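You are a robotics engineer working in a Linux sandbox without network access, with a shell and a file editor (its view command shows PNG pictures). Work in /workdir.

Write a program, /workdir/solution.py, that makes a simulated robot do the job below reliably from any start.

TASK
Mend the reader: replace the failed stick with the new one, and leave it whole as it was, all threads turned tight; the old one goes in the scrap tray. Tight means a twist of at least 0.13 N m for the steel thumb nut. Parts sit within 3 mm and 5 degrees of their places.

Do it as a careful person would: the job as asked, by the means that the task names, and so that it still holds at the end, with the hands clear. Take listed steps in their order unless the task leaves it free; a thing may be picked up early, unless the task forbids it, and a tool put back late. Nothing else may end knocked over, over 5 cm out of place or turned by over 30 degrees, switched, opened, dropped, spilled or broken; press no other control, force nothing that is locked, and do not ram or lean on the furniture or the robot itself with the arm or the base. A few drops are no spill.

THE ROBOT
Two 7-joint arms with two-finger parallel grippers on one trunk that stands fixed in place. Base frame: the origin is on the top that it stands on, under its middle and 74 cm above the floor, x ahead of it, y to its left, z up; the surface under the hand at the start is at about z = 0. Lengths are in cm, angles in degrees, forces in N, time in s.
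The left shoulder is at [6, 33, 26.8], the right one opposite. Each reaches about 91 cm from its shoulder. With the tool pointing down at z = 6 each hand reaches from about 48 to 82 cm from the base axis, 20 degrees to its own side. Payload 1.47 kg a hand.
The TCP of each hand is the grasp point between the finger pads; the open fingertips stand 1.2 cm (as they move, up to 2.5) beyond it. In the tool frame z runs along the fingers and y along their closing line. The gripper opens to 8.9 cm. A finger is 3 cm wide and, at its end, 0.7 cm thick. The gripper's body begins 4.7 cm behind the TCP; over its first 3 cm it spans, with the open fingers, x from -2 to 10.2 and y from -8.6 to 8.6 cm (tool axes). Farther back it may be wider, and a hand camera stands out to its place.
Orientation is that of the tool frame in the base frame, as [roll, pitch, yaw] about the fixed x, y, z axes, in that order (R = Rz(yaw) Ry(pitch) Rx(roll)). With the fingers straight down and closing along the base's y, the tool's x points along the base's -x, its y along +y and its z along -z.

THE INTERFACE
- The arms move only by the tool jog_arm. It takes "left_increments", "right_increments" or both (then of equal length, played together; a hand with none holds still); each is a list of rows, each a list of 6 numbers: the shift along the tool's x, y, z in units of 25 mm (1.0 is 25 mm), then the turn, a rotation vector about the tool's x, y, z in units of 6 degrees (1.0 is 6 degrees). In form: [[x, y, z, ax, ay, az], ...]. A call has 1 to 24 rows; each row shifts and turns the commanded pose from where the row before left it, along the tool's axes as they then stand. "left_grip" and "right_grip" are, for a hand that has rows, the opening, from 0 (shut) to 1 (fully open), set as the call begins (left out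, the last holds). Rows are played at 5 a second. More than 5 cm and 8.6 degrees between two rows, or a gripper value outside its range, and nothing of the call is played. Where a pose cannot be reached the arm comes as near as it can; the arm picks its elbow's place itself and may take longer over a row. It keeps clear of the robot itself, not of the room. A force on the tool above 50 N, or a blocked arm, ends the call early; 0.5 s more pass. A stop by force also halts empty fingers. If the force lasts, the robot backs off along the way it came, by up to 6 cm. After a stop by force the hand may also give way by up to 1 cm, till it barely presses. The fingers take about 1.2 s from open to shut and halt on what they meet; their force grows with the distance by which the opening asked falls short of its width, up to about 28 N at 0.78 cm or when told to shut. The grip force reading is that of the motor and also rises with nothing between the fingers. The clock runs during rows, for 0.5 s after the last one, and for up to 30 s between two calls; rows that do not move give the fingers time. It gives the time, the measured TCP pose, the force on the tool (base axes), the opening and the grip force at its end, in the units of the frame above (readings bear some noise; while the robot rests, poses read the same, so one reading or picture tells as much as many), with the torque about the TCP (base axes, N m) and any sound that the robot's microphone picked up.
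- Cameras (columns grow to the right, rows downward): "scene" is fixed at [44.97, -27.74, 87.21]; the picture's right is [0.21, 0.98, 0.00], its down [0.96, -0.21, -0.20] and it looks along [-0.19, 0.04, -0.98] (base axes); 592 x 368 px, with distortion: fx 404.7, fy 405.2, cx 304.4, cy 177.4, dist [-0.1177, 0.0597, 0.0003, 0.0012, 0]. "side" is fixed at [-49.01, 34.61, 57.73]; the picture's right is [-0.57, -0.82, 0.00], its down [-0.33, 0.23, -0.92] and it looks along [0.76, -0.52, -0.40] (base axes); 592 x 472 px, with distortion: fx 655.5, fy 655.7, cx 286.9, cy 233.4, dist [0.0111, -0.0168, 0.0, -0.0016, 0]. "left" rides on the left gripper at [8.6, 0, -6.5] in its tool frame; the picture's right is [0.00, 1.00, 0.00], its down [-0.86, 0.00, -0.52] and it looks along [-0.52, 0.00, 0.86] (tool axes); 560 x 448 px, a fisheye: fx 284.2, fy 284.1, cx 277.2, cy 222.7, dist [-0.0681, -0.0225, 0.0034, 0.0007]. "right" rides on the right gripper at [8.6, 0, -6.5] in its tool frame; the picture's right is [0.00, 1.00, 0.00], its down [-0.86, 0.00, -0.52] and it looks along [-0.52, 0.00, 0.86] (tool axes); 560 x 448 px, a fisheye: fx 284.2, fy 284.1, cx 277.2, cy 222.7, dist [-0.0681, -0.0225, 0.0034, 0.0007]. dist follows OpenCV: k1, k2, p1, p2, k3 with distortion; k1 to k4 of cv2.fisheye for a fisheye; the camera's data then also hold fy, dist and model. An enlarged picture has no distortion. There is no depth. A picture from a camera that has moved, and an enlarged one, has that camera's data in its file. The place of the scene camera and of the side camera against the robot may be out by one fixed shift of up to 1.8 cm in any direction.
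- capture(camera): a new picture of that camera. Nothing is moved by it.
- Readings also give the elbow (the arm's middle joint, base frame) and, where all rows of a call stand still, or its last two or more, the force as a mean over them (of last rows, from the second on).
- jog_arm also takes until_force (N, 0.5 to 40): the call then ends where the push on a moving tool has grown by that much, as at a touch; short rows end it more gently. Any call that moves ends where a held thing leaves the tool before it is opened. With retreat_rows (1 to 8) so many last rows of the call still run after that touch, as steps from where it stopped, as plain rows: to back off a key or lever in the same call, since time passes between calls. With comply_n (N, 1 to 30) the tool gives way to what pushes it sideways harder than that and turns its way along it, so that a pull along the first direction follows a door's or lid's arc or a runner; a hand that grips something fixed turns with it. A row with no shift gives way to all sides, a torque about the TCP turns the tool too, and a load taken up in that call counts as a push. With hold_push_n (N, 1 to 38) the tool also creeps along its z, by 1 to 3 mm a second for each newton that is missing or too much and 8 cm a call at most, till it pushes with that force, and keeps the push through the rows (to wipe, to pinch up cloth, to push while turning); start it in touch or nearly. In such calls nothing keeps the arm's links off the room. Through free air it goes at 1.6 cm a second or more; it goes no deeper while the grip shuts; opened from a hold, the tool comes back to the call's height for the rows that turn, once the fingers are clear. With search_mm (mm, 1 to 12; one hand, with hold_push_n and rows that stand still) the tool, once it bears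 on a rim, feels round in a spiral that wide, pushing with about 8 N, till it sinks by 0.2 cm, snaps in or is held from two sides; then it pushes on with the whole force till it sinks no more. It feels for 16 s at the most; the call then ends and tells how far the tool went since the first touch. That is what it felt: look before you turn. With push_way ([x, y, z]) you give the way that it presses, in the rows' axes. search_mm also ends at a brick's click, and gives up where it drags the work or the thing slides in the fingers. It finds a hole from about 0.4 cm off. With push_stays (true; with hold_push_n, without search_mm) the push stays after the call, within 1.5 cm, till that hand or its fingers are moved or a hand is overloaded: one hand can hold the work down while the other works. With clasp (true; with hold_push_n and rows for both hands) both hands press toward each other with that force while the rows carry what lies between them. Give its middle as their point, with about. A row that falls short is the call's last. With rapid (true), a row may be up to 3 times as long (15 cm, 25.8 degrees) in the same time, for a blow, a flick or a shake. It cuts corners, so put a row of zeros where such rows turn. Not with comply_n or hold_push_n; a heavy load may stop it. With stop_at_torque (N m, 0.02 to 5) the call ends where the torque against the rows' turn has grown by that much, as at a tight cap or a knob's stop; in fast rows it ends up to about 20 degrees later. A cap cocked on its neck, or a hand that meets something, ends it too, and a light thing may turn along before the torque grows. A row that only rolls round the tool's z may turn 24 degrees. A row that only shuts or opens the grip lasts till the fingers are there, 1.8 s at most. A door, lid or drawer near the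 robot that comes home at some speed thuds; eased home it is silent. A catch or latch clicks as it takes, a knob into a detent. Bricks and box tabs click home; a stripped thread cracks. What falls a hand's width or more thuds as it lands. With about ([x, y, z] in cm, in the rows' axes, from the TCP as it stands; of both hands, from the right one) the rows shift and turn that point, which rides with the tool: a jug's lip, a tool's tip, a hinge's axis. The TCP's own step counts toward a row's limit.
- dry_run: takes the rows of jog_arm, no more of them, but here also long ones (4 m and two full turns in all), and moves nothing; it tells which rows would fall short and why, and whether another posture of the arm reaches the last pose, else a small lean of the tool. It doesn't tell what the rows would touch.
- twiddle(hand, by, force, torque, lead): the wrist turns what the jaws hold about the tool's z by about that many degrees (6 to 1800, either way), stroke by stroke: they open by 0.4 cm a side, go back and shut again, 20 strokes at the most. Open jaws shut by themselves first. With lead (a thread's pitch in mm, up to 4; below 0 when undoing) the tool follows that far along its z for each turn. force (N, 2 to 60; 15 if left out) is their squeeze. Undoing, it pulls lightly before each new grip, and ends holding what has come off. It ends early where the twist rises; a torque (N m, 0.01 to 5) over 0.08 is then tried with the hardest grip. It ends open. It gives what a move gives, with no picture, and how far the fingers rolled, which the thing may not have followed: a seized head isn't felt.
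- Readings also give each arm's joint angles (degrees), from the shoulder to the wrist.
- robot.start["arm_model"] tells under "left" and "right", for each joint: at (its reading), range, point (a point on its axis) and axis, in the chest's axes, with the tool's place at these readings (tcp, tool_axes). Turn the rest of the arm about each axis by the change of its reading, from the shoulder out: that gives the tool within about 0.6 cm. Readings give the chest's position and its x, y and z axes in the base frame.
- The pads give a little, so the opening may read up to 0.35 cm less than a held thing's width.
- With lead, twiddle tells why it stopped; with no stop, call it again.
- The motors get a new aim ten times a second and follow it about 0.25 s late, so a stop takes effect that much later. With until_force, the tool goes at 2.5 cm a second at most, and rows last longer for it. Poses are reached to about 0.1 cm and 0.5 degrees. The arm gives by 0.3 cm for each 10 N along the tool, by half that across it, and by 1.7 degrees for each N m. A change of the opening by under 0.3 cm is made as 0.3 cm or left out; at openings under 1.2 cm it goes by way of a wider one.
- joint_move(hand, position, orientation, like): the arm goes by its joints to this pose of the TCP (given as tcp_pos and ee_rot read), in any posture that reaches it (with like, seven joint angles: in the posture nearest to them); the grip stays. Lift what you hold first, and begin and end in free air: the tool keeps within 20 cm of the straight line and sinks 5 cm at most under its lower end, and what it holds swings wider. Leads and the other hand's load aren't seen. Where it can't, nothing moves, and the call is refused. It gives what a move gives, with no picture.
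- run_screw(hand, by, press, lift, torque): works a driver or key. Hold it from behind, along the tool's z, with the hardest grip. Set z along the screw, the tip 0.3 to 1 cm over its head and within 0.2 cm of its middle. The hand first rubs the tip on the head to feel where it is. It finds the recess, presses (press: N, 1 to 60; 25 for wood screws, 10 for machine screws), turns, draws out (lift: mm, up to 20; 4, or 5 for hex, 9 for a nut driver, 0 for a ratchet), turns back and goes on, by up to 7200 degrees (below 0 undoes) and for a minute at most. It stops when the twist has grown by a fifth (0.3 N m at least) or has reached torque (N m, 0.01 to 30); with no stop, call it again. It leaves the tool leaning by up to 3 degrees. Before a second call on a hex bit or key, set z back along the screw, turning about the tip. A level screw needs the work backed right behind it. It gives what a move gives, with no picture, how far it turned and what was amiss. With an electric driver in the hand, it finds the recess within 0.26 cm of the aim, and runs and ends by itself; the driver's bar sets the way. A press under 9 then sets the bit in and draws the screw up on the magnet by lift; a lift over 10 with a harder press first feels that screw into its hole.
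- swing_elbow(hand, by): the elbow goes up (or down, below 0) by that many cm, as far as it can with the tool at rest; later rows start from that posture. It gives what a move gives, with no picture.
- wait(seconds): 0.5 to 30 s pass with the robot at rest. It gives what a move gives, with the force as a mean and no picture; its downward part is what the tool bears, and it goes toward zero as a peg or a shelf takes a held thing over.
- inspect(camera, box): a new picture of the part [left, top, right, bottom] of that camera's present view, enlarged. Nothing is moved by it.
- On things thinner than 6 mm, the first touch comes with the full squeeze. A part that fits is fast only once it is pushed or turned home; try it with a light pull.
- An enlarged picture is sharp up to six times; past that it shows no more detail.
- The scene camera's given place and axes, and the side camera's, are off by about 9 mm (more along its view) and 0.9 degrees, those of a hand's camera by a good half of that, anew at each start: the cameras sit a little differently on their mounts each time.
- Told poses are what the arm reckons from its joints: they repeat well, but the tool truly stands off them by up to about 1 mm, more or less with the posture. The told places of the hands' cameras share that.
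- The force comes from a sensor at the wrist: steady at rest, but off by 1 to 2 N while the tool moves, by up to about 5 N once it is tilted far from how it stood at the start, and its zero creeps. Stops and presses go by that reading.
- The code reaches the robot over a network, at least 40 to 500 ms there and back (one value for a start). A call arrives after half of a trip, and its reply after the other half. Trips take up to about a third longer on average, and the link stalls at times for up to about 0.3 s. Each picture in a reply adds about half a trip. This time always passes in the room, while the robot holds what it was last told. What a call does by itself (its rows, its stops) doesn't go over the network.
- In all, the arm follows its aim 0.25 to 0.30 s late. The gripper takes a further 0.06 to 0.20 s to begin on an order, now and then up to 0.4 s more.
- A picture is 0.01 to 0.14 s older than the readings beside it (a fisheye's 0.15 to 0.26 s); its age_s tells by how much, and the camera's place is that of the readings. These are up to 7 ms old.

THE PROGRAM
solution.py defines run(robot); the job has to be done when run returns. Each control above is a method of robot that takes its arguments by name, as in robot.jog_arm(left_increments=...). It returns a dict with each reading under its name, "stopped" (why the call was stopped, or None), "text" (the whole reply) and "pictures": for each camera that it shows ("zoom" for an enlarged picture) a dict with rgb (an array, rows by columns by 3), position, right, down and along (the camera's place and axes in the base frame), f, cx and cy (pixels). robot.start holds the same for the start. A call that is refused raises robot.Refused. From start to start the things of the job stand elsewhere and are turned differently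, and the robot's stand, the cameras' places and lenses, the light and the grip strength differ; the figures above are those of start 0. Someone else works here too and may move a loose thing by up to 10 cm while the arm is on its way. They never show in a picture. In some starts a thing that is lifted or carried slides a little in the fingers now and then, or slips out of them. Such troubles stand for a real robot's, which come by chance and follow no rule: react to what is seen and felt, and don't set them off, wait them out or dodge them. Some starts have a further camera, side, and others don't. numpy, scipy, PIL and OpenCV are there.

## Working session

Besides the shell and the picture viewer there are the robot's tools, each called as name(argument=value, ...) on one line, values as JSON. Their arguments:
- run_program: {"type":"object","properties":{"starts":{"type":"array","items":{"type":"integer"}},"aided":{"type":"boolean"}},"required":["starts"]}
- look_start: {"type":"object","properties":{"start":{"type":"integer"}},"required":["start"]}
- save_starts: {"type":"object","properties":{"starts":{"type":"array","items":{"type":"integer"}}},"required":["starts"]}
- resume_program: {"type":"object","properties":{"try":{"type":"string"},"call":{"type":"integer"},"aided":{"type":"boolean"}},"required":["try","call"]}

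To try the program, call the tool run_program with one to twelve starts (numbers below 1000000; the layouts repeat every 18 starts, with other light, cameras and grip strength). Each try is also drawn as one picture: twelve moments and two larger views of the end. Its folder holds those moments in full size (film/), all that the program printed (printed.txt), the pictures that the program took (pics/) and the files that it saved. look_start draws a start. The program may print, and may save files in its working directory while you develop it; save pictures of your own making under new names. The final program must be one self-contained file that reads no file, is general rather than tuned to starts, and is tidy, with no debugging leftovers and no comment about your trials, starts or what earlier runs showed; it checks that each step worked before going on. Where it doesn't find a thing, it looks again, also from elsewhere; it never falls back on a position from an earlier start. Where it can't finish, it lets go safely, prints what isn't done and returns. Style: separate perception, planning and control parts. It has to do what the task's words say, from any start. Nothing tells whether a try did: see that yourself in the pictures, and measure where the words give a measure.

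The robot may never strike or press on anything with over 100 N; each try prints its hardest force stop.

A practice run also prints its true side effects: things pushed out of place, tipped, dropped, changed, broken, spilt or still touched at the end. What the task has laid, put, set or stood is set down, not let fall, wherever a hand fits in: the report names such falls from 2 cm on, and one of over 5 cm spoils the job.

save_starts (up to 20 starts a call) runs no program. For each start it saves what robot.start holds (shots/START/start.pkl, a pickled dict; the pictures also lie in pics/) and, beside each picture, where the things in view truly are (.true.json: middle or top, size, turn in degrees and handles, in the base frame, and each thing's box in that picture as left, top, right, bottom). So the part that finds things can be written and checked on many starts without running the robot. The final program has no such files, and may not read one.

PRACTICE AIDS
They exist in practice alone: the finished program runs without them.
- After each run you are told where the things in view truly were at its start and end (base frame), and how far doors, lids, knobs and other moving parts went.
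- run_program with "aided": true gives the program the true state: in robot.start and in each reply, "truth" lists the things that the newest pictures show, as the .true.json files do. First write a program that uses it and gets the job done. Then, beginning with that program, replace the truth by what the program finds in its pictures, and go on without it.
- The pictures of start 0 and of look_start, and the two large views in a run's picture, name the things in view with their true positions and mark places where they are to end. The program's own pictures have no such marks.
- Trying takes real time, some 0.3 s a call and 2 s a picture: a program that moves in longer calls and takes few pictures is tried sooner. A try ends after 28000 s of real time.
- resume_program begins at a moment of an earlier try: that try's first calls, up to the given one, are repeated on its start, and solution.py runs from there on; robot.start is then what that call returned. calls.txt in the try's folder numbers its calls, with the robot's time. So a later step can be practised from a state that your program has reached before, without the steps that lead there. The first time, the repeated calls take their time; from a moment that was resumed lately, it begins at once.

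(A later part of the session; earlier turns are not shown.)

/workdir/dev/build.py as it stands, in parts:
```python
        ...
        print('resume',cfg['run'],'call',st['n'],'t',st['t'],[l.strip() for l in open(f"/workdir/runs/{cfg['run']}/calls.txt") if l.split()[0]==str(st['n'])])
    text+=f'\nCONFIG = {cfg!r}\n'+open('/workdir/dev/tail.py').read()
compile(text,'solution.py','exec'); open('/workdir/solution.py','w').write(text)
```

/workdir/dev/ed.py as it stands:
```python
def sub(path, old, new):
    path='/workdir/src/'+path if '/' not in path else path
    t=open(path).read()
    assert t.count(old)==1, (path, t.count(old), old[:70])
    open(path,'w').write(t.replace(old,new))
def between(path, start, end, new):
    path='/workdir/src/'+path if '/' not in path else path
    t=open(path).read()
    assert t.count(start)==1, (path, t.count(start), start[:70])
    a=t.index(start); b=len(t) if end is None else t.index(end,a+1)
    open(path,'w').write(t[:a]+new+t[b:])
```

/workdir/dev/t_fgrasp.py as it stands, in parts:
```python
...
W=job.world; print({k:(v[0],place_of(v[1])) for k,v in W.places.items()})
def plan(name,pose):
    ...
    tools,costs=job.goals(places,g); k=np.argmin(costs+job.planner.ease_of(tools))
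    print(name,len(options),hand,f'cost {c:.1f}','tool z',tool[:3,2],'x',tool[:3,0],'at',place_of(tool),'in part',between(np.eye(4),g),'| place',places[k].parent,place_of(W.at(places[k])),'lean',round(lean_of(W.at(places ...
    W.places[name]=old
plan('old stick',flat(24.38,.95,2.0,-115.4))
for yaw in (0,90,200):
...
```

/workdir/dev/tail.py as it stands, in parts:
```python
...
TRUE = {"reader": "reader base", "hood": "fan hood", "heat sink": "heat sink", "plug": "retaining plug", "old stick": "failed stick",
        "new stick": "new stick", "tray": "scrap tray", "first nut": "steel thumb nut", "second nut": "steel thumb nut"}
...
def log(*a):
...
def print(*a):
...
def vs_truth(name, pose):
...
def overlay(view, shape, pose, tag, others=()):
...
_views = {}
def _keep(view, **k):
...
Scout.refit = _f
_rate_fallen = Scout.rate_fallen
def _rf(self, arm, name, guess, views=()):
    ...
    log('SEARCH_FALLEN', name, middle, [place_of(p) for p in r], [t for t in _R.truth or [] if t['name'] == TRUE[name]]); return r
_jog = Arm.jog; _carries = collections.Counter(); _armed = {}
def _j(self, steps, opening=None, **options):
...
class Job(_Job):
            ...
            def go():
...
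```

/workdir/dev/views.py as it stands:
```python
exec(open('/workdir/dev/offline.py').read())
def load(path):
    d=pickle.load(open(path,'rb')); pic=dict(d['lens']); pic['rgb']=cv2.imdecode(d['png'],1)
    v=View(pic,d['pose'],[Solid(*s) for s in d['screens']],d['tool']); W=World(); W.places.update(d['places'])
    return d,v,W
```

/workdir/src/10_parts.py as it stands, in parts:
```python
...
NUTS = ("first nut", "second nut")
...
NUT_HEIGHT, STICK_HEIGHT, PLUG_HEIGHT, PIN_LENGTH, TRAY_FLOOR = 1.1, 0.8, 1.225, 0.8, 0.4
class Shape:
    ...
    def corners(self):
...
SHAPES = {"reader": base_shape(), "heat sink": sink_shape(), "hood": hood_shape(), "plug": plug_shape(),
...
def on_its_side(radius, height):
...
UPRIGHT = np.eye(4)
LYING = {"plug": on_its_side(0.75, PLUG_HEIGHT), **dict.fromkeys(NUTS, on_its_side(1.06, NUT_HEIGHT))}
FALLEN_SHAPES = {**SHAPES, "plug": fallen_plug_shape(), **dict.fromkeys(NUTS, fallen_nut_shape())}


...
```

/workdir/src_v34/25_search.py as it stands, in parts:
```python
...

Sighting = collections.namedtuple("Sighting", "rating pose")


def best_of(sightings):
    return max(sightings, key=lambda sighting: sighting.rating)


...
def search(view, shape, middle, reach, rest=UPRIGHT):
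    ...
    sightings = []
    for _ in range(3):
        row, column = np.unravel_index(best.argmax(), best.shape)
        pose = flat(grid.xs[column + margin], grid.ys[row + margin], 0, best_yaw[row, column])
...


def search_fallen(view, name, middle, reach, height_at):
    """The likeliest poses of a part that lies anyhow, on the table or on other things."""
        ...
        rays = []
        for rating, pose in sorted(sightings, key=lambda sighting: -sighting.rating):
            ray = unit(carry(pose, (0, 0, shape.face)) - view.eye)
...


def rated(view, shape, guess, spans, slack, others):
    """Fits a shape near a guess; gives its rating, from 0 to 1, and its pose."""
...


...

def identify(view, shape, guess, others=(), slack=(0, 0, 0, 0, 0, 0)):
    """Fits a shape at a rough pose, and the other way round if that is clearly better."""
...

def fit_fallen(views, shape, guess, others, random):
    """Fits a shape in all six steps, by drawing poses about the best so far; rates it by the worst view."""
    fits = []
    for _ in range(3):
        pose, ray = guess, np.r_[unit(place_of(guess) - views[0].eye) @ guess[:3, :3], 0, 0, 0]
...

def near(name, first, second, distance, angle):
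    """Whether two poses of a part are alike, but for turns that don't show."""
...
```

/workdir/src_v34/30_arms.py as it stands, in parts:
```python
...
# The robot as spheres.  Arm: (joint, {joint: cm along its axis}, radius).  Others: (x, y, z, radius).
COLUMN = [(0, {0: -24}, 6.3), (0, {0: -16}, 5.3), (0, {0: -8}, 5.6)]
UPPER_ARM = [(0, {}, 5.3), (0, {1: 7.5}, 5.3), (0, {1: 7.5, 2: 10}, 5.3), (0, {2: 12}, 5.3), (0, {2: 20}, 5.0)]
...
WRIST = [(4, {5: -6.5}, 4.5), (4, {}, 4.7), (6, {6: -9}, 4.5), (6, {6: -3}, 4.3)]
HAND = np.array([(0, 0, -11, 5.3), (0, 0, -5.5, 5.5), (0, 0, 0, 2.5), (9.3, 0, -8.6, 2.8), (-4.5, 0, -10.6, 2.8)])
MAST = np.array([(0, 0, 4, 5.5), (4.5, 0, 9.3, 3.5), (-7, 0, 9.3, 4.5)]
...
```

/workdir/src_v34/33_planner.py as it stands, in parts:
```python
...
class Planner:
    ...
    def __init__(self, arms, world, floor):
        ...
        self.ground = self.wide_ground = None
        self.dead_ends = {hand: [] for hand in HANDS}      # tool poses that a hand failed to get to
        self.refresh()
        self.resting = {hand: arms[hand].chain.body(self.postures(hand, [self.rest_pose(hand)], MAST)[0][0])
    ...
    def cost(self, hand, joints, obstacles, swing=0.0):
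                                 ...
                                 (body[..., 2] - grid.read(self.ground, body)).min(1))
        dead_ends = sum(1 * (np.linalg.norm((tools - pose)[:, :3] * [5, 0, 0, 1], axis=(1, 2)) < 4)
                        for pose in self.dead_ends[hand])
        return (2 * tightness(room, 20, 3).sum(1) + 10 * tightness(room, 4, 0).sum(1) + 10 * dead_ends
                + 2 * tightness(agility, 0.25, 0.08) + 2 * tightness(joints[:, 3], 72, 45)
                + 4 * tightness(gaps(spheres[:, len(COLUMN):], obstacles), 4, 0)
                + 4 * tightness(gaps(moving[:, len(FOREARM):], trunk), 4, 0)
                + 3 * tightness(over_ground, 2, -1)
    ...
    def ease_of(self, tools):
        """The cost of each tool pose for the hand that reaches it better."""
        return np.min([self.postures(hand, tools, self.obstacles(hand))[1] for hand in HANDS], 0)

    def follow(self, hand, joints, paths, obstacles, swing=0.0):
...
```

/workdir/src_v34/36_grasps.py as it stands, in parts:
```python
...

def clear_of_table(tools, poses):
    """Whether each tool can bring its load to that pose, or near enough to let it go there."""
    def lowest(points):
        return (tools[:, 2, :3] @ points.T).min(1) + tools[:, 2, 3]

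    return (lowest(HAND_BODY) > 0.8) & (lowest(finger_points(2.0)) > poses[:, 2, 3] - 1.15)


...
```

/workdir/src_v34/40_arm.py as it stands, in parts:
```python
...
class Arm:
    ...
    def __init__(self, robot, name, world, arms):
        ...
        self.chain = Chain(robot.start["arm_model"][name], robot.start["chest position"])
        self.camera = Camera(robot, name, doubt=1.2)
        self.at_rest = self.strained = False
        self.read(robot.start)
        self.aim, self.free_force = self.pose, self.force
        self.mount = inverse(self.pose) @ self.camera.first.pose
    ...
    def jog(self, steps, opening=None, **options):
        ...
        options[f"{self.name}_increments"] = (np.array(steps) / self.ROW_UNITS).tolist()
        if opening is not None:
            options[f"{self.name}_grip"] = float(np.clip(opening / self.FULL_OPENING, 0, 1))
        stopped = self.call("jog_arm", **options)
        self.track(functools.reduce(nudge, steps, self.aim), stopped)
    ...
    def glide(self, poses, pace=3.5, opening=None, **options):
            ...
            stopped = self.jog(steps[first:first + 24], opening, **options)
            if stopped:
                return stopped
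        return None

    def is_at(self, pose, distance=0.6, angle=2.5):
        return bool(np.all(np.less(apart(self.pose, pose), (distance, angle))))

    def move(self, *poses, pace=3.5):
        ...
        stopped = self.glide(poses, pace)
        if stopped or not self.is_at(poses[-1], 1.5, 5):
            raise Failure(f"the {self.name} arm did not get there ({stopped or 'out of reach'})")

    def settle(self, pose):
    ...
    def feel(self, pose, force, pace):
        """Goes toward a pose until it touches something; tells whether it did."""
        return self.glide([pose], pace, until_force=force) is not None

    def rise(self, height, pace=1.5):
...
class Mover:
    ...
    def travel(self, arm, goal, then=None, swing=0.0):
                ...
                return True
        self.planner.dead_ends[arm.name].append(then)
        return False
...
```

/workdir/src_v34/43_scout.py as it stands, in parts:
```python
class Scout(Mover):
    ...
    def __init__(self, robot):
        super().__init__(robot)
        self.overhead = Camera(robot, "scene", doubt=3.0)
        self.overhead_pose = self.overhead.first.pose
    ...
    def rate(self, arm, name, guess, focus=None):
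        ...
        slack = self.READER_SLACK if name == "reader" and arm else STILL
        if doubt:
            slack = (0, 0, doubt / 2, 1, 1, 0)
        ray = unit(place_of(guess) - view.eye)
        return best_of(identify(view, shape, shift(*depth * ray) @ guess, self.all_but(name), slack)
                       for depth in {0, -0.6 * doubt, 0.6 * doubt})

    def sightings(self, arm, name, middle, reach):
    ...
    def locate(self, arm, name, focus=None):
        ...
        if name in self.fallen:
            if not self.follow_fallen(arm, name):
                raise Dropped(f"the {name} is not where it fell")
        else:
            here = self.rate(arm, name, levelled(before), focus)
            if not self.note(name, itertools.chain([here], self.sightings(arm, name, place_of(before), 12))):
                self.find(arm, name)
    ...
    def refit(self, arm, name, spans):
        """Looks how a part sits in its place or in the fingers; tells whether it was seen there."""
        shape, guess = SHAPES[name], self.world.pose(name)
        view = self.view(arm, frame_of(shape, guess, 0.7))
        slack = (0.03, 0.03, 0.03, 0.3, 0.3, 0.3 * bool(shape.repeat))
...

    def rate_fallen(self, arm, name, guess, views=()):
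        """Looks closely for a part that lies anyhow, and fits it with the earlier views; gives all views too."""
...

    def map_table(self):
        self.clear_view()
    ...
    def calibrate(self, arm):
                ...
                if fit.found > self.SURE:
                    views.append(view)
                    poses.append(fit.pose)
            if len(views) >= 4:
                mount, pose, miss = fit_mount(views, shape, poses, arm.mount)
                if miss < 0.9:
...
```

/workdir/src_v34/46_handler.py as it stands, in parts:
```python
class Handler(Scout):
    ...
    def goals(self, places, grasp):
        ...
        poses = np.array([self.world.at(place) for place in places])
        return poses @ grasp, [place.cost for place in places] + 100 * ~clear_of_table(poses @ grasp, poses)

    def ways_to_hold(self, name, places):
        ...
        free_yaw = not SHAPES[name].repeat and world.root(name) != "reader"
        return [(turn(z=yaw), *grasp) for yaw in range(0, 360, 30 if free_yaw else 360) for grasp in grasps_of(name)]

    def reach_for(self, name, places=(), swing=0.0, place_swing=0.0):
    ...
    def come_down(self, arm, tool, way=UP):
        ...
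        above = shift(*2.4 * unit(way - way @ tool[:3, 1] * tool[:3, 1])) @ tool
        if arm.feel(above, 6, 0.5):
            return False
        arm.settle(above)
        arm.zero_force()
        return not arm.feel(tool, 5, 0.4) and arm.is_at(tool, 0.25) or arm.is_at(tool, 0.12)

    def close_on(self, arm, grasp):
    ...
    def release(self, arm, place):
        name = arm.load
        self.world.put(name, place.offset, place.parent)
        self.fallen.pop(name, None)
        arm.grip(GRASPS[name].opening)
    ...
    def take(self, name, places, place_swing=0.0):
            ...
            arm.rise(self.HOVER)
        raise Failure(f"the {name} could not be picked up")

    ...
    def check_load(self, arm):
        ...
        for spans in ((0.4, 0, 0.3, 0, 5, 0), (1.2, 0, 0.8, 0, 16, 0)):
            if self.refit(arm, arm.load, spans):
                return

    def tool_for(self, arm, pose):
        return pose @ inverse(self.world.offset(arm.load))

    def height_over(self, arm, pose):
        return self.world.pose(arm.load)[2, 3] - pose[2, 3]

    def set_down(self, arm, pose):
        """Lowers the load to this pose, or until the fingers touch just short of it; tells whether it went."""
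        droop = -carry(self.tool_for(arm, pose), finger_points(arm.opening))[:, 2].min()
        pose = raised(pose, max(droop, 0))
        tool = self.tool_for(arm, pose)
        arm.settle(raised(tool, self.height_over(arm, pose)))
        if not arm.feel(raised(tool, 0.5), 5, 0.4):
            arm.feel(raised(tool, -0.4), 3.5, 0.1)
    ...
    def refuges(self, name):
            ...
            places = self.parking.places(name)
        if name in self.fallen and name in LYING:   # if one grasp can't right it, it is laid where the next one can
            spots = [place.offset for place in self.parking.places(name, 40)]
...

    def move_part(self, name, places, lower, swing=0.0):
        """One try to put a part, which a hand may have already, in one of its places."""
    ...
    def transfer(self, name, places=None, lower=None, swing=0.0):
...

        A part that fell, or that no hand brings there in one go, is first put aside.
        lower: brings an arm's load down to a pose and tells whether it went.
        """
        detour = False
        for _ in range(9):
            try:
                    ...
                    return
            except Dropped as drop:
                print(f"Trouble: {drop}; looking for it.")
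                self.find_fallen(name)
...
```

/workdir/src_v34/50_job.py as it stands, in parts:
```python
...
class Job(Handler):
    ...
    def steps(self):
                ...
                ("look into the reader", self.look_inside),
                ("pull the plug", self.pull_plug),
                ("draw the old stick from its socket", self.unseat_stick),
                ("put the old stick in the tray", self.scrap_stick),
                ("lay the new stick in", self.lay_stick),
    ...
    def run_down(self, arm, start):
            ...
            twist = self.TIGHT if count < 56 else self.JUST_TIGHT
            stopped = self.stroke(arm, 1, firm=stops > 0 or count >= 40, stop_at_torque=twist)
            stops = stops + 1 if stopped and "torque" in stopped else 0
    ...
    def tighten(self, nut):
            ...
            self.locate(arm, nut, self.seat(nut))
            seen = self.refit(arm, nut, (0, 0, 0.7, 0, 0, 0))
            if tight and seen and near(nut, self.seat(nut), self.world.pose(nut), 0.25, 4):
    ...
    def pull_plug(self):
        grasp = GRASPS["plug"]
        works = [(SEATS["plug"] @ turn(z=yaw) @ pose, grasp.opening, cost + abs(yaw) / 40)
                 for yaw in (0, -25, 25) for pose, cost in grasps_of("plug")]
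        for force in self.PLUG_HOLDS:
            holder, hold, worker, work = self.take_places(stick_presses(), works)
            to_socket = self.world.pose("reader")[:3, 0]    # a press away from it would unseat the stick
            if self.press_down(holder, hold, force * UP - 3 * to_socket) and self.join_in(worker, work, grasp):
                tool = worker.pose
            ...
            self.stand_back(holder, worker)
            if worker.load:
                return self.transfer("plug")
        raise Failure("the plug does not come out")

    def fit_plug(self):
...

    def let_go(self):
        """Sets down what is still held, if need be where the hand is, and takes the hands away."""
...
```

```bash
cd /workdir && cat > /tmp/e1.py <<'EOF'
exec(open('/workdir/dev/ed.py').read())
# ---- C
between('25_search.py','def search_fallen(','def rated(','''def search_fallen(view, name, middle, reach, height_at, count):
    """The likeliest poses of a part that lies anyhow, on the table or on other things; so many for each rest."""
    shape, poses = FALLEN_SHAPES[name], []
    for rest in rests_of(name):
        sightings = [sighting for level in (0, 1.2, 2.2, 3.2, 5)
                     for sighting in search(view, shape, middle, reach, raised(rest, level))
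                     if level < height_at(place_of(sighting.pose)) + 0.7 and sighting.rating > 0.3]
        poses += distinct(view, shape, [sighting.pose for sighting in best_first(sightings)])[:count]
    return poses


def distinct(view, shape, poses):
    """Of the poses that the view shows on one spot, the first."""
    rays = [unit(carry(pose, (0, 0, shape.face / 2)) - view.eye) for pose in poses]
    kept = []
    for index, ray in enumerate(rays):
        if all(np.linalg.norm(ray - rays[other]) > 0.045 for other in kept):
            kept.append(index)
    return [poses[index] for index in kept]


''')
sub('25_search.py','''def best_of(sightings):
    return max(sightings, key=lambda sighting: sighting.rating)
''','''def best_first(sightings):
    return sorted(sightings, key=lambda sighting: -sighting.rating)


def best_of(sightings):
    return best_first(sightings)[0]
''')
sub('25_search.py','''Sighting = collections.namedtuple("Sighting", "rating pose")''','''Sighting = collections.namedtuple("Sighting", "rating pose views", defaults=[()])''')
sub('25_search.py','''    for _ in range(3):
        row, column = np.unravel_index''','''    for _ in range(3):
        row, column = np.unravel_index''')
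between('25_search.py','def identify(','def near(','''def end_for_end(shape, pose):
    return pose @ shift(shape.points[:, 0].min() + shape.points[:, 0].max()) @ turn(z=180)


def identify(view, shape, guess, others=(), slack=(0, 0, 0, 0, 0, 0)):
    """Fits a shape at a rough pose, and the other way round if that is clearly better."""
    spans = (0.8, 0.8, 0, 0, 0, 5 if shape.repeat else 0)
    sighting = best_fit(view, shape, guess, spans, slack, others)
    if shape.repeat == 360:
        reverse = best_fit(view, shape, end_for_end(shape, guess), spans, slack, others)
        if reverse.rating > 1.1 * sighting.rating:
            return reverse
    return sighting


def resting(shape, pose, others):
    """How likely a shape can rest at this pose, from 0 to 1: neither in the table nor in the air."""
    points = carry(pose, np.vstack([shape.points, shape.corners()]))
    gap = np.min([points[:, 2]] + [solid.distance(points) for solid in others])
    return ramp(points[:, 2].min(), -1.0, -0.4) * (1 - 0.2 * ramp(gap, 0.5, 1.5))


def fit_freely(views, shape, guess, random):
    """Fits a shape in all six steps, by drawing poses about the best so far."""
    pose, ray = guess, np.r_[unit(place_of(guess) - views[0].eye) @ guess[:3, :3], 0, 0, 0]
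    spread = np.diag(np.square([0.25 + 0.06 * shape.radius, 0.3, 0.3, 10, 10, 6])) + np.outer(ray, ray)
    for _ in range(10):
        steps = random.multivariate_normal(np.zeros(6), spread, 4000)
        reach = 2 * np.hypot(steps[:, :3].std(0).max(), np.radians(steps[:, 3:].std(0).max()) * shape.radius)
        scores = edge_scores(outlines_near(views, shape, pose, reach), pose, steps, 0.25)
        elite = steps[np.argsort(-scores)[:60]]
        pose, spread = nudge(pose, elite.mean(0)), 1.3 * np.cov(elite.T)
    return fit_shape(views, shape, pose, np.zeros(6), (0.2, 0.2, 0.2, 3, 3, 3)).pose


def fit_fallen(views, shape, guesses, others, random):
    """The best fit of a part that lies anyhow, from several guesses; it is rated by the worst view."""
    def sighting(guess):
        pose, slack = fit_freely(views, shape, guess, random), (0.05, 0.05, 0.05, 0.5, 0.5, 0.5)
        rating = min(rated(view, shape, pose, np.zeros(6), slack, others).rating for view in views)
        return Sighting(rating * resting(shape, pose, others), pose, views)

    best = best_of([sighting(guess) for guess in 3 * guesses])
    if shape.repeat == 360:
        best = best_of([best] + [sighting(end_for_end(shape, best.pose) @ shift(x)) for x in (0, 0.3, -0.3)])
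    return best


''')
sub('25_search.py','''        for rating, pose in sorted''' ,'''        for rating, pose in sorted''') if False else None
# ---- D
sub('30_arms.py','COLUMN = [(0, {0: -24}, 6.3), (0, {0: -16}, 5.3), (0, {0: -8}, 5.6)]','COLUMN = [(0, {0: -24}, 6.3), (0, {0: -19.8}, 6.3), (0, {0: -13.8}, 5.5), (0, {0: -7.3}, 5.6)]')
sub('30_arms.py','''HAND = np.array([(0, 0, -11, 5.3), (0, 0, -5.5, 5.5), (0, 0, 0, 2.5), (9.3, 0, -8.6, 2.8), (-4.5, 0, -10.6, 2.8)])''','''HAND = np.array([(0, 0, -11, 5.3), (0, 0, -7, 5.2), (0, 5.5, -4.8, 1.6), (0, -5.5, -4.8, 1.6), (0, 0, 0.3, 2.8),
                 (9.3, 0, -8.6, 2.6), (-4.5, 0, -10.6, 2.4)])''')
# ---- E
sub('33_planner.py','''        self.dead_ends = {hand: [] for hand in HANDS}      # tool poses that a hand failed to get to
''','')
sub('33_planner.py','''        dead_ends = sum(1 * (np.linalg.norm((tools - pose)[:, :3] * [5, 0, 0, 1], axis=(1, 2)) < 4)
                        for pose in self.dead_ends[hand])
''','''        dead_ends = sum(ramp(np.linalg.norm((tools - pose)[:, :3] * [5, 0, 10, 1], axis=(1, 2)), 5, 0)
                        for pose in self.arms[hand].dead_ends)
        gap = gaps(spheres[:, len(COLUMN):], obstacles)
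''')
sub('33_planner.py','''                + 4 * tightness(gaps(spheres[:, len(COLUMN):], obstacles), 4, 0)
''','''                + 4 * tightness(gap, 4, 0) + 20 * ramp(gap, -0.5, -2.5)
''')
# ---- F
sub('36_grasps.py','''def clear_of_table(tools, poses):
    """Whether each tool can bring its load to that pose, or near enough to let it go there."""
    def lowest(points):
        return (tools[:, 2, :3] @ points.T).min(1) + tools[:, 2, 3]

    return (lowest(HAND_BODY) > 0.8) & (lowest(finger_points(2.0)) > poses[:, 2, 3] - 1.15)
''','''def slanted_grasps(name):
    """Ways to hold a long part by an end, for when an upright hand has no room."""
    return [(turn(z=azimuth) @ shift(-along) @ grasp_pose(GRASPS[name], 0, -tilt) , 4 + tilt / 15 + along)
            for azimuth in (0, 180) for tilt in (30, 38, 45) for along in (0, 0.8, 1.6)]


def table_costs(tools, poses):
    """The cost of bringing each tool's load to that pose, which the table may stop the hand short of."""
    def lowest(points):
        return (tools[:, 2, :3] @ points.T).min(1) + tools[:, 2, 3]

    fingers = lowest(finger_points(2.0))
    return 100 * ((lowest(HAND_BODY) < 0.8) | (fingers < poses[:, 2, 3] - 1.15)) + 3 * ramp(fingers, 0, -1)
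'''.replace('-tilt) ,','-tilt),'))
sub('10_parts.py','''LYING = {"plug": on_its_side(0.75, PLUG_HEIGHT), **dict.fromkeys(NUTS, on_its_side(1.06, NUT_HEIGHT))}
''','''LYING = {"plug": on_its_side(0.75, PLUG_HEIGHT), **dict.fromkeys(NUTS, on_its_side(1.06, NUT_HEIGHT))}
TOPPLING = [shift(z=1.06 * np.sin(np.radians(abs(lean)))) @ turn(y=lean) for lean in (-40, -20, 20, 40)]   # a nut
''')
# ---- G
sub('40_arm.py','''        self.at_rest = self.strained = False
''','''        self.at_rest = self.strained = False
        self.dead_ends = []     # tool poses that it failed to get to
''')
sub('40_arm.py','''        if stopped or not self.is_at(poses[-1], 1.5, 5):
            raise Failure(f"the {self.name} arm did not get there ({stopped or 'out of reach'})")
''','''        if stopped:
            raise Failure(f"the {self.name} arm was stopped ({stopped})")
        if not self.is_at(poses[-1], 1.5, 5):
            self.dead_ends.append(poses[-1])
            raise Unreachable(f"the {self.name} arm falls short")
''')
sub('40_arm.py','''        return self.glide([pose], pace, until_force=force) is not None
''','''        touched = self.glide([pose], pace, until_force=force) is not None
        if not touched and not self.is_at(pose, 0.25 + self.GIVE * force):
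            self.dead_ends.append(pose)
        return touched
''')
sub('40_arm.py','self.planner.dead_ends[arm.name].append(then)','arm.dead_ends.append(then)')
EOF
python3 /tmp/e1.py && grep -n "rating, pose\|_, guess\|Sighting(" src/*.py dev/tail.py
```

```text
src/25_search.py:137:        sightings.append(Sighting(best[row, column], pose @ rest))
src/25_search.py:167:    return Sighting(fit.found * ramp(colour, 0.1, 0.7) * min(1, fit.seen / 0.08), fit.pose)
src/25_search.py:217:        return Sighting(rating * resting(shape, pose, others), pose, views)
src/43_scout.py:44:        for _, guess in search(self.view(arm), shape, middle, reach):
src/43_scout.py:52:        best = Sighting(0.0, None)
src/43_scout.py:113:        rating, pose = best_fit(view, shape, guess, spans, slack, self.world.solids(without=[name]))
src/43_scout.py:142:            sighting, views = max(looks, key=lambda look: look[0].rating, default=(Sighting(0.0, None), []))
dev/tail.py:61:    rating, pose = _rate(self, arm, name, guess, focus)
dev/tail.py:65:    return Sighting(rating, pose)
dev/tail.py:77:    t = time.process_time(); (rating, pose), vs = _rate_fallen(self, arm, name, guess, views)
dev/tail.py:81:    return Sighting(rating, pose), vs
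```

```bash
cd /workdir && cat > /tmp/e2.py <<'EOF'
exec(open('/workdir/dev/ed.py').read())
sub('25_search.py','''"rating pose views", defaults=[()])''','''"rating pose")''')
sub('25_search.py','''resting(shape, pose, others), pose, views)''','''resting(shape, pose, others), pose)''')
sub('25_search.py','''def fit_fallen(views, shape, guesses, others, random):
    """The best fit of a part that lies anyhow, from several guesses; it is rated by the worst view."""
    def sighting(guess):
        pose, slack = fit_freely(views, shape, guess, random), (0.05, 0.05, 0.05, 0.5, 0.5, 0.5)''','''def fit_fallen(views, shape, guess, others, random):
    """The best of several fits of a part that lies anyhow, each rated by the worst view."""
    def sighting(start):
        pose, slack = fit_freely(views, shape, start, random), (0.05, 0.05, 0.05, 0.5, 0.5, 0.5)''')
sub('25_search.py','best_of([sighting(guess) for guess in 3 * guesses])','best_of([sighting(guess) for _ in range(3)])')
# ---- H
sub('40_arm.py','Camera(robot, name, doubt=1.2)','Camera(robot, name, doubt=3.0)')
sub('43_scout.py','Camera(robot, "scene", doubt=3.0)','Camera(robot, "scene", doubt=3.0)')
sub('43_scout.py','''        if doubt:
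            slack = (0, 0, doubt / 2, 1, 1, 0)
        ray = unit(place_of(guess) - view.eye)
        return best_of(identify(view, shape, shift(*depth * ray) @ guess, self.all_but(name), slack)
                       for depth in {0, -0.6 * doubt, 0.6 * doubt})
''','''        ray = place_of(guess) - view.eye
        step = min(0.03 * np.linalg.norm(ray), 1.8)
        count = round(0.7 * doubt / step)
        if doubt:
            slack = (0, 0, 0.8 * step, 1, 1, 0)
        return best_of(identify(view, shape, shift(*k * step * unit(ray)) @ guess, self.all_but(name), slack)
                       for k in range(-count, count + 1))
''')
sub('43_scout.py','''            if not self.follow_fallen(arm, name):
''','''            if not self.follow_fallen(arm, name, [before], self.fallen[name][:2]):
''')
sub('43_scout.py','''            here = self.rate(arm, name, levelled(before), focus)
''','''            rating, pose = self.rate(arm, name, levelled(before), focus)
            here = Sighting(rating * (1.25 if near(name, before, pose, 0.6, 3) else 1), pose)   # it is likely there
''')
sub('43_scout.py','''        shape, guess = SHAPES[name], self.world.pose(name)
        view = self.view(arm, frame_of(shape, guess, 0.7))''','''        guess = self.world.pose(name)
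        shape = FALLEN_SHAPES[name] if name in self.fallen else SHAPES[name]
        view = self.view(arm, frame_of(shape, guess, 0.7))''')
between('43_scout.py','    def rate_fallen(','    def map_table(','''    def candidates(self, arm, name, middle):
        """The three likeliest spots where a part may lie anyhow, each as its sightings and the close view."""
        shape, whole, spots = FALLEN_SHAPES[name], self.view(arm), []
        tops = self.floor.grid.grown(self.floor.terrain(self.world, without=[name]), shape.radius + 1)
        height_at = functools.partial(self.floor.grid.read, tops)
        for rough in distinct(whole, shape, search_fallen(whole, name, middle, 11, height_at, 4)):
            view = self.view(arm, frame_of(shape, rough, 2.2))
            sightings = best_first(fit_fallen([view], shape, guess, self.all_but(name), self.planner.random)
                                   for guess in [rough] + search_fallen(view, name, place_of(rough), 2.5, height_at, 1))
            if sightings[0].rating > self.SURE:
                spots.append((sightings, view))
        return sorted(spots, key=lambda spot: -spot[0][0].rating)[:3]

    def follow_fallen(self, arm, name, guesses, views):
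        """Adds a view to the earlier ones of a fallen part; notes the part if they all agree, and tells so."""
        shape = FALLEN_SHAPES[name]
        views = [*views, self.view(arm, frame_of(shape, guesses[0], 2.2))]
        rating, pose = best_of(fit_fallen(views, shape, guess, self.all_but(name), self.planner.random)
                               for guess in guesses)
        if rating > self.SURE:
            self.world.put(name, pose)
            self.fallen[name] = views
        return rating > self.SURE

    def second_look(self, name, sightings, view):
        """Looks at such a spot from other sides; tells whether the part is there."""
        guesses = [sighting.pose for sighting in sightings]
        for side in (1, -1):
            with contextlib.suppress(Unreachable):
                arm = self.hover_over(place_of(guesses[0]), 12, yaw_of(view.tool) + side * np.array([70, 100, 130]))
                if self.follow_fallen(arm, name, guesses, [view]):
                    return True
        return False

    def find_fallen(self, name):
        """Looks for a part that lies anyhow, from all sides and then farther off, until two views agree on it."""
        last = place_of(self.world.pose(name))
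        for arm in self.arms.values():
            if arm.pose[2, 3] < 13:
                arm.glide([lifted(arm.pose, 13)], 1.5)
        offsets = np.vstack([[0, 0], polygon(0, 0, 6, 3), polygon(0, 0, 16, 6), polygon(0, 0, 30, 10)])
        for arm, place in self.tour(last[:2] + offsets, 16):
            if any(self.second_look(name, *spot) for spot in self.candidates(arm, name, place)):
                return
        raise Failure(f"the {name} is nowhere to be seen")

''')
sub('43_scout.py','''                    views.append(view)
                    poses.append(fit.pose)
''','''                    views.append(view)
                    poses.append(fit.pose)
                    pose = flat(*place_of(fit.pose), yaw_of(fit.pose))
''')
# ---- F, I
sub('46_handler.py','''[place.cost for place in places] + 100 * ~clear_of_table(poses @ grasp, poses)''','''[place.cost for place in places] + table_costs(poses @ grasp, poses)''')
sub('46_handler.py','''        return [(turn(z=yaw), *grasp) for yaw in range(0, 360, 30 if free_yaw else 360) for grasp in grasps_of(name)]
''','''        grasps = grasps_of(name)
        if SHAPES[name].repeat and world.parent(name) is None and places and not places[0].parent:
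            grasps += slanted_grasps(name)      # from the table to the table
        return [(turn(z=yaw), *grasp) for yaw in range(0, 360, 30 if free_yaw else 360) for grasp in grasps]
''')
sub('46_handler.py','''        if arm.feel(above, 6, 0.5):
            return False
        arm.settle(above)
        arm.zero_force()
        return not arm.feel(tool, 5, 0.4) and arm.is_at(tool, 0.25) or arm.is_at(tool, 0.12)
''','''        if not arm.feel(above, 6, 0.5) and arm.is_at(above):
            arm.settle(above)
            arm.zero_force()
            if arm.is_at(tool, 0.12 if arm.feel(tool, 5, 0.4) else 0.25):
                return True
        arm.dead_ends.append(tool)
        return False
''')
sub('46_handler.py','''        name = arm.load
        self.world.put(name, place.offset, place.parent)
''','''        name, topples = arm.load, place.parent is None and lean_of(place.offset) < 45
        self.world.put(name, levelled(place.offset) if topples else place.offset, place.parent)
''')
sub('46_handler.py','''        raise Failure(f"the {name} could not be picked up")''','''        raise Unreachable(f"the {name} could not be picked up")''')
sub('46_handler.py','''            if self.refit(arm, arm.load, spans):
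                return
''','''            if self.refit(arm, arm.load, spans):
                return
        self.shed(arm)

    def shed(self, arm):
        """Lowers a load that hangs anyhow in the fingers until the bare table bears it, and lets it go."""
        name, places = arm.load, self.parking.places(arm.load)
        tools, costs = self.goals(places, inverse(self.world.offset(name)))
        index = self.planner.choose_goal(arm.name, tools, costs)
        arm.rise(0.6 * SHAPES[name].radius)
        if not self.travel(arm, lifted(tools[index], arm.pose[2, 3]), tools[index]):
            raise Unreachable(f"the hand does not get over a place for the {name}")
        arm.feel(tools[index], 6, 0.3)
        self.release(arm, places[index])
        raise Dropped(f"the {name} slid in the fingers")
''')
between('46_handler.py','        if name in self.fallen and name in LYING:','    def move_part(','''        if name in self.fallen and name in NUTS:    # let go aslant, it topples on its face
            places += [Place(None, place.offset @ lean, place.cost + lean_of(lean) / 20)
                       for place in places[:25] for lean in TOPPLING]
        if name in self.fallen and name == "plug":  # if one grasp can't right it, it is laid where the next one can
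            spots = [place.offset for place in self.parking.places(name, 40)]
            costs = self.planner.ease_of([spot @ shift(-2, 0, 2.5) @ pointing_down(0, -60) for spot in spots])
            places += [Place(None, spots[k] @ rest, 6 + costs[k])
                       for k in np.argsort(costs)[:8] for rest in LYING[name]]
        return places

''')
sub('46_handler.py','''        A part that fell, or that no hand brings there in one go, is first put aside.
''','''        A part that fell, that no hand brings there in one go or that won't go in twice is first put aside.
''')
sub('46_handler.py','''        detour = False
        for _ in range(9):''','''        detour, misses = False, 0
        for _ in range(9):''')
sub('46_handler.py','''                    return
            except Dropped as drop:''','''                    return
                else:
                    misses += 1
                    detour = misses % 2 == 0
            except Dropped as drop:''')
# ---- J
sub('50_job.py','firm=stops > 0 or count >= 40','firm=stops > 0 or not 0 < count < 40')
sub('50_job.py','self.refit(arm, nut, (0, 0, 0.7, 0, 0, 0))','self.refit(arm, nut, (0.5, 0.5, 0, 0, 0, 0))')
sub('50_job.py','''        grasp = GRASPS["plug"]
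        works =''','''        grasp = GRASPS["plug"]
        works =''')
sub('50_job.py','''                ("pull the plug", self.pull_plug),
''','''                ("pull the plug", self.pull_plug),
                ("put the plug aside", lambda: self.transfer("plug")),
''')
sub('50_job.py','''        for force in self.PLUG_HOLDS:
            holder, hold''','''        for force in self.PLUG_HOLDS:
            if self.world.parent("plug") != "reader":
                return
            holder, hold''')
sub('50_job.py','''            if worker.load:
                return self.transfer("plug")
        raise Failure("the plug does not come out")
''','''        if self.world.parent("plug") == "reader":
            raise Failure("the plug does not come out")
''')
between('50_job.py','    def let_go(self):',None,'''    def back_off(self):
        """Takes the strain off the hands and draws them back from their work."""
        for arm in self.arms.values():
            with contextlib.suppress(Failure):
                if not arm.at_rest:
                    arm.ease()
                    if not arm.load:
                        arm.grip(arm.opening + 1.2)
        for arm in self.arms.values():
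            with contextlib.suppress(Failure):
                if arm.pose[2, 3] < 12:
                    arm.feel(raised(arm.pose, 3) if arm.load else arm.pose @ shift(z=-8), 8, 0.5)

    def attempt(self, step):
        """Does a step, and begins it anew if it fails; the third failure is final."""
        for arm in self.arms.values():
            arm.dead_ends.clear()
        for _ in range(2):
            try:
                return step()
            except Failure as trouble:
                print(f"Trouble: {trouble}; beginning the step again.")
                self.back_off()
        return step()

    def let_go(self):
        """Sets down what is still held, if need be where the hand is, and takes the hands away."""
        self.back_off()
        for arm in self.arms.values():
            with contextlib.suppress(Failure):
                if arm.load:
                    self.transfer(arm.load)
            with contextlib.suppress(Failure):
                if arm.load:
                    arm.feel(raised(arm.pose, -arm.pose[2, 3]), 4, 0.4)
                    self.release(arm, Place(None, self.world.pose(arm.load)))
        with contextlib.suppress(Failure):
            self.clear_view()


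def run(robot):
    job = Job(robot)
    steps = job.steps()
    for index, (label, step) in enumerate(steps):
        try:
            job.attempt(step)
        except Failure as trouble:
            print(f"Could not {label}: {trouble}.")
            job.let_go()
            print("Not done: " + "; ".join(label for label, _ in steps[index:]) + ".")
            return
    print("The reader is mended.")
''')
# ---- dev tail
between('/workdir/dev/tail.py','_rate_fallen = Scout.rate_fallen','_jog = Arm.jog','''_fit_fallen = fit_fallen
def fit_fallen(views, shape, guess, others, random):
    t = time.process_time(); rating, pose = _fit_fallen(views, shape, guess, others, random); name = next(n for n, s in FALLEN_SHAPES.items() if s is shape)
    if rating > 0.4 or len(views) > 1: log('FALLEN', name, len(views), f'{rating:.2f}', place_of(pose), f'yaw {yaw_of(pose):.1f} lean {lean_of(pose):.1f}', vs_truth(name, pose))
    if _views.get('best', (0, 0))[0] != _R.n or rating > _views['best'][1]:
        _views['best'] = _R.n, rating
        overlay(views[-1], shape, pose, f'fallen {name} {rating:.2f}', others); _keep(views[-1], kind='fallen', name=name, guess=guess, result=pose)
    return Sighting(rating, pose)
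_search_fallen = search_fallen
def search_fallen(view, name, middle, reach, height_at, count):
    r = _search_fallen(view, name, middle, reach, height_at, count)
    if count > 1:
        _keep(view, kind='search', name=name, middle=middle, reach=reach)
        log('SEARCH_FALLEN', name, middle, len(r), [(t['centre'], t['tilt']) for t in _R.truth or [] if t['name'] == TRUE[name] and 'centre' in t])
    return r
''')
EOF
python3 /tmp/e2.py && python3 dev/undefined.py; awk 'length>120{print FILENAME": "FNR}' src/*.py
```

```text
undefined {}
attrs set()
unused []
long lines []
```

```bash
cd /workdir && cat > /tmp/e3.py <<'EOF'
exec(open('/workdir/dev/ed.py').read())
sub('40_arm.py','''        self.at_rest = self.strained = False
''','''        self.at_rest = self.strained = False
        self.asked_opening = self.FULL_OPENING
''')
sub('40_arm.py','''        if opening is not None:
''','''        if opening is not None:
            self.asked_opening = opening
''')
sub('50_job.py','''                    if not arm.load:
                        arm.grip(arm.opening + 1.2)
''','''                    if not arm.load and arm.asked_opening < arm.opening - 0.2:
                        arm.grip(arm.opening + 1.1)
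''')
EOF
python3 /tmp/e3.py; cat dev/offline.py | head -30; python3 dev/t_fgrasp.py 2>&1 | cut -c1-330 | tail -12
```

```text
import sys,pickle,time,glob
for f in sorted(glob.glob('/workdir/src/[0-3]*.py')): exec(compile(open(f).read(),f,'exec'))
sys.path.insert(0,'/workdir/dev'); from truth import things
np.set_printoptions(precision=2,suppress=True,linewidth=170)
def sheet(ims,cols,out='/workdir/dev/m.png'):
    h=max(i.shape[0] for i in ims); w=max(i.shape[1] for i in ims)
    ims=[np.pad(i,((0,h-i.shape[0]),(0,w-i.shape[1]),(0,0))) for i in ims]
    while len(ims)%cols: ims.append(np.zeros_like(ims[0]))
    cv2.imwrite(out,np.vstack([np.hstack(ims[i:i+cols]) for i in range(0,len(ims),cols)]))
def start(i): return pickle.load(open(f'/workdir/shots/{i}/start.pkl','rb'))
def true_world(i):
    T={t['name']:t for t in things(i)}; w=World()
    c=lambda n:T[n].get('centre',T[n].get('top'))[:2]
    w.put('reader',flat(*c('reader base'),0,T['reader base']['yaw']))
    for n in SEATS:
        if n!='new stick': w.put(n,SEATS[n],'reader')
    w.put('tray',flat(*c('scrap tray'),0,T['scrap tray']['yaw']))
    w.put('new stick',flat(*c('new stick'),0,T['new stick']['yaw']-90)@shift(0.28))
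    return w
def draw(view,shape,pose,k=1.6,name=''):
    o=Outline(view,shape,pose,3); im=cv2.resize(view.rgb[:,:,::-1],None,fx=k,fy=k,interpolation=cv2.INTER_CUBIC)
    if len(o.points):
        e,s=o.nearest_edges(np.zeros(len(o.points)),1.5)
        for p,ee,ss in zip(o.pixels,e,s):
            cv2.circle(im,tuple(int(v) for v in ((p+.5)*k-.5)*16),20,(0,255,0) if abs(ee)<1 and ss>.35 else (0,0,255),-1,cv2.LINE_AA,4)
    cv2.putText(im,name,(3,14),0,.5,(0,255,255),1)
    return im
plug 13 left cost 6.7 tool z [ 0. -0. -1.] x [0.94 0.34 0.  ] at [16.   4.   2.9] in part [ -2.15   0.     0.61 127.28  -0.   127.28] | place None [ 18.52 -10.06   0.75] lean 90 tool z [-0. -0. -1.] cost 6.2 0.2 0.5 1.1s
first nut 13 right cost 3.8 tool z [-0.24 -0.09 -0.97] x [ 0.91  0.33 -0.26] at [16.52  4.19  3.13] in part [ -2.07   0.     1.11 142.8   -0.   109.58] | place None [16.04 10.62  0.68] lean 40 tool z [ 0.49 -0.3  -0.82] cost 3.2 0.0 0.5 3.5s
Traceback (most recent call last):
  File "/workdir/dev/t_fgrasp.py", line 23, in <module>
    plan('plug',flat(16,4,0,0)@rests_of('plug')[2])
    ~~~~^^^^^^^^^^^^^^^^^^^^^^^^^^^^^^^^^^^^^^^^^^^
  File "/workdir/dev/t_fgrasp.py", line 14, in plan
    hand,index=job.planner.choose_visit([W.pose(name)@s@g for s,g,_ in options],goals=lambda k:job.goals(places,options[k][1]),extra=np.array([c for *_,c in options]))
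               ~~~~~~~~~~~~~~~~~~~~~~~~^^^^^^^^^^^^^^^^^^^^^^^^^^^^^^^^^^^^^^^^^^^^^^^^^^^^^^^^^^^^^^^^^^^^^^^^^^^^^^^^^^^^^^^^^^^^^^^^^^^^^^^^^^^^^^^^^^^^^^^^^^^^^^^^
  File "/workdir/src/33_planner.py", line 154, in choose_visit
    raise Unreachable("no hand reaches there")
Unreachable: no hand reaches there
```

```bash
cd /workdir && python3 - <<'EOF' 2>&1 | cut -c1-250
src=open('/workdir/dev/t_fgrasp.py').read().split("plan('old stick'")[0]
exec(src)
name='plug'; W.put(name,flat(16,4,0,0)@rests_of('plug')[2]); job.fallen={name:[]}
places=job.refuges(name)
opts=fallen_grasps(name,W.pose(name),W.solids(without=[name]),job.planner.random)
print(len(opts))
for s,g,c in opts[:12]:
    tools,costs=job.goals(places,g); k=np.argmin(costs); t=W.pose(name)@s@g
    print(f'{c:.1f}',t[:3,2],place_of(t),'->',f'{costs[k]:.1f}',places[k].parent,tools[k][:3,2],tools[k][2,3].round(2),job.planner.ease_of([t,tools[k]]))
print([round(p.cost,1) for p in places[16:]])
EOF
```

```text
{'left': (None, array([25.51,  5.31, 12.02])), 'right': (None, array([-22.59, -49.46,  33.98])), 'old stick': ('reader', array([ 0.02, -0.02,  1.38])), 'plug': ('second nut', array([0. , 0. , 1.1])), 'heat sink': (None, array([40.1 ,  4.68, -0.  ])),
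79
0.5 [ 0. -0. -1.] [16.    4.    2.77] -> 103.0 first nut [-0.  0.  1.] -0.44 [  4.39 711.9 ]
2.4 [ 0.   -0.26 -0.97] [16.    3.53  3.12] -> 103.0 first nut [0.01 0.26 0.97] -0.8 [  4.45 290.64]
3.4 [ 0.   -0.5  -0.87] [16.    4.2   3.16] -> 103.0 first nut [0.03 0.5  0.87] -0.83 [  5.48 309.03]
5.3 [-0.    0.87 -0.5 ] [16.    2.56  2.72] -> 103.0 first nut [-0.04 -0.86  0.5 ] -0.39 [ 11.52 198.68]
4.7 [-0.    0.71 -0.71] [16.    3.15  3.02] -> 103.0 first nut [-0.04 -0.71  0.71] -0.69 [  9.3  295.08]
3.7 [ 0.    0.5  -0.87] [16.    3.8   3.16] -> 103.0 first nut [-0.03 -0.5   0.87] -0.83 [  7.28 378.29]
2.7 [ 0.    0.26 -0.97] [16.    4.47  3.12] -> 103.0 first nut [-0.01 -0.26  0.97] -0.8 [  5.96 438.25]
0.7 [ 0. -0. -1.] [16.    4.    2.77] -> 103.0 first nut [-0.  0.  1.] -0.44 [  3.75 470.62]
2.3 [-0.13 -0.22 -0.97] [15.77  3.59  3.12] -> 103.0 first nut [0.01 0.26 0.97] -0.8 [  4.04 432.13]
3.1 [-0.25 -0.43 -0.87] [16.1   4.17  3.16] -> 103.0 first nut [0.03 0.5  0.87] -0.83 [  5.48 259.69]
5.7 [ 0.43  0.75 -0.5 ] [15.28  2.75  2.72] -> 103.0 first nut [-0.04 -0.86  0.5 ] -0.39 [ 16.69 198.66]
4.4 [ 0.35  0.61 -0.71] [15.58  3.27  3.02] -> 103.0 first nut [-0.04 -0.71  0.71] -0.69 [ 14.85 293.51]
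[np.float64(17.4), np.float64(17.4), np.float64(17.4), np.float64(17.4), np.float64(17.4), np.float64(17.4), np.float64(17.4), np.float64(17.4), np.float64(17.4), np.float64(17.4), np.float64(17.4), np.float64(17.4), np.float64(17.4), np.float64(17.4
```

```bash
cd /workdir && python3 - <<'EOF' 2>&1 | cut -c1-250
exec(open('/workdir/dev/ed.py').read())
sub('33_planner.py','''        """The cost of each tool pose for the hand that reaches it better."""
''','''        """The cost of each tool pose for the hand that reaches it better."""
        self.refresh()
''')
src=open('/workdir/dev/t_fgrasp.py').read().split("plan('old stick'")[0]
exec(src)
name='plug'; W.put(name,flat(16,4,0,0)@rests_of('plug')[2]); job.fallen={name:[]}
places=job.refuges(name)[16:]
opts=fallen_grasps(name,W.pose(name),W.solids(without=[name]),job.planner.random)
def lowest(tools,points): return (tools[:, 2, :3] @ points.T).min(1) + tools[:, 2, 3]
for s,g,c in opts[:8]:
    tools,costs=job.goals(places[:2],g); t=W.pose(name)@s@g
    print(f'{c:.1f}',t[:3,2],t[:3,0],place_of(t),'->',costs,tools[:,2,2],lowest(tools,HAND_BODY),lowest(tools,finger_points(2.0)))
EOF
```

```text
{'left': (None, array([25.51,  5.31, 12.02])), 'right': (None, array([-22.59, -49.46,  33.98])), 'old stick': ('reader', array([ 0.02, -0.02,  1.38])), 'plug': ('second nut', array([0. , 0. , 1.1])), 'heat sink': (None, array([40.1 ,  4.68, -0.  ])),
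0.5 [ 0. -0. -1.] [-0.  1. -0.] [16.    4.    2.77] -> [109.36 109.36] [0. 0.] [-10.45  -4.95] [-0.85 -0.85]
2.4 [ 0.   -0.26 -0.97] [-0.    0.97 -0.26] [16.    3.53  3.12] -> [109.51 109.81] [ 0.26 -0.26] [-12.32  -3.02] [-0.9  -1.91]
3.4 [ 0.   -0.5  -0.87] [-0.    0.87 -0.5 ] [16.    4.2   3.16] -> [109.81 109.81] [ 0.5 -0.5] [-14.4    0.09] [-1.93 -1.69]
5.3 [-0.    0.87 -0.5 ] [-0.    0.5   0.87] [16.    2.56  2.72] -> [109.14 109.81] [-0.87  0.87] [  2.48 -18.61] [-0.77 -3.4 ]
4.7 [-0.    0.71 -0.71] [-0.    0.71  0.71] [16.    3.15  3.02] -> [109.81 109.81] [-0.71  0.71] [ -1.51 -15.87] [-1.3  -2.78]
3.7 [ 0.    0.5  -0.87] [-0.    0.87  0.5 ] [16.    3.8   3.16] -> [109.81 109.81] [-0.5  0.5] [ -5.35 -11.99] [-1.69 -1.93]
2.7 [ 0.    0.26 -0.97] [-0.    0.97  0.26] [16.    4.47  3.12] -> [109.81 109.51] [-0.26  0.26] [-8.78 -7.57] [-1.91 -0.9 ]
0.7 [ 0. -0. -1.] [ 0.5   0.87 -0.  ] [16.    4.    2.77] -> [109.36 109.36] [0. 0.] [-10.45  -4.95] [-0.85 -0.85]
```

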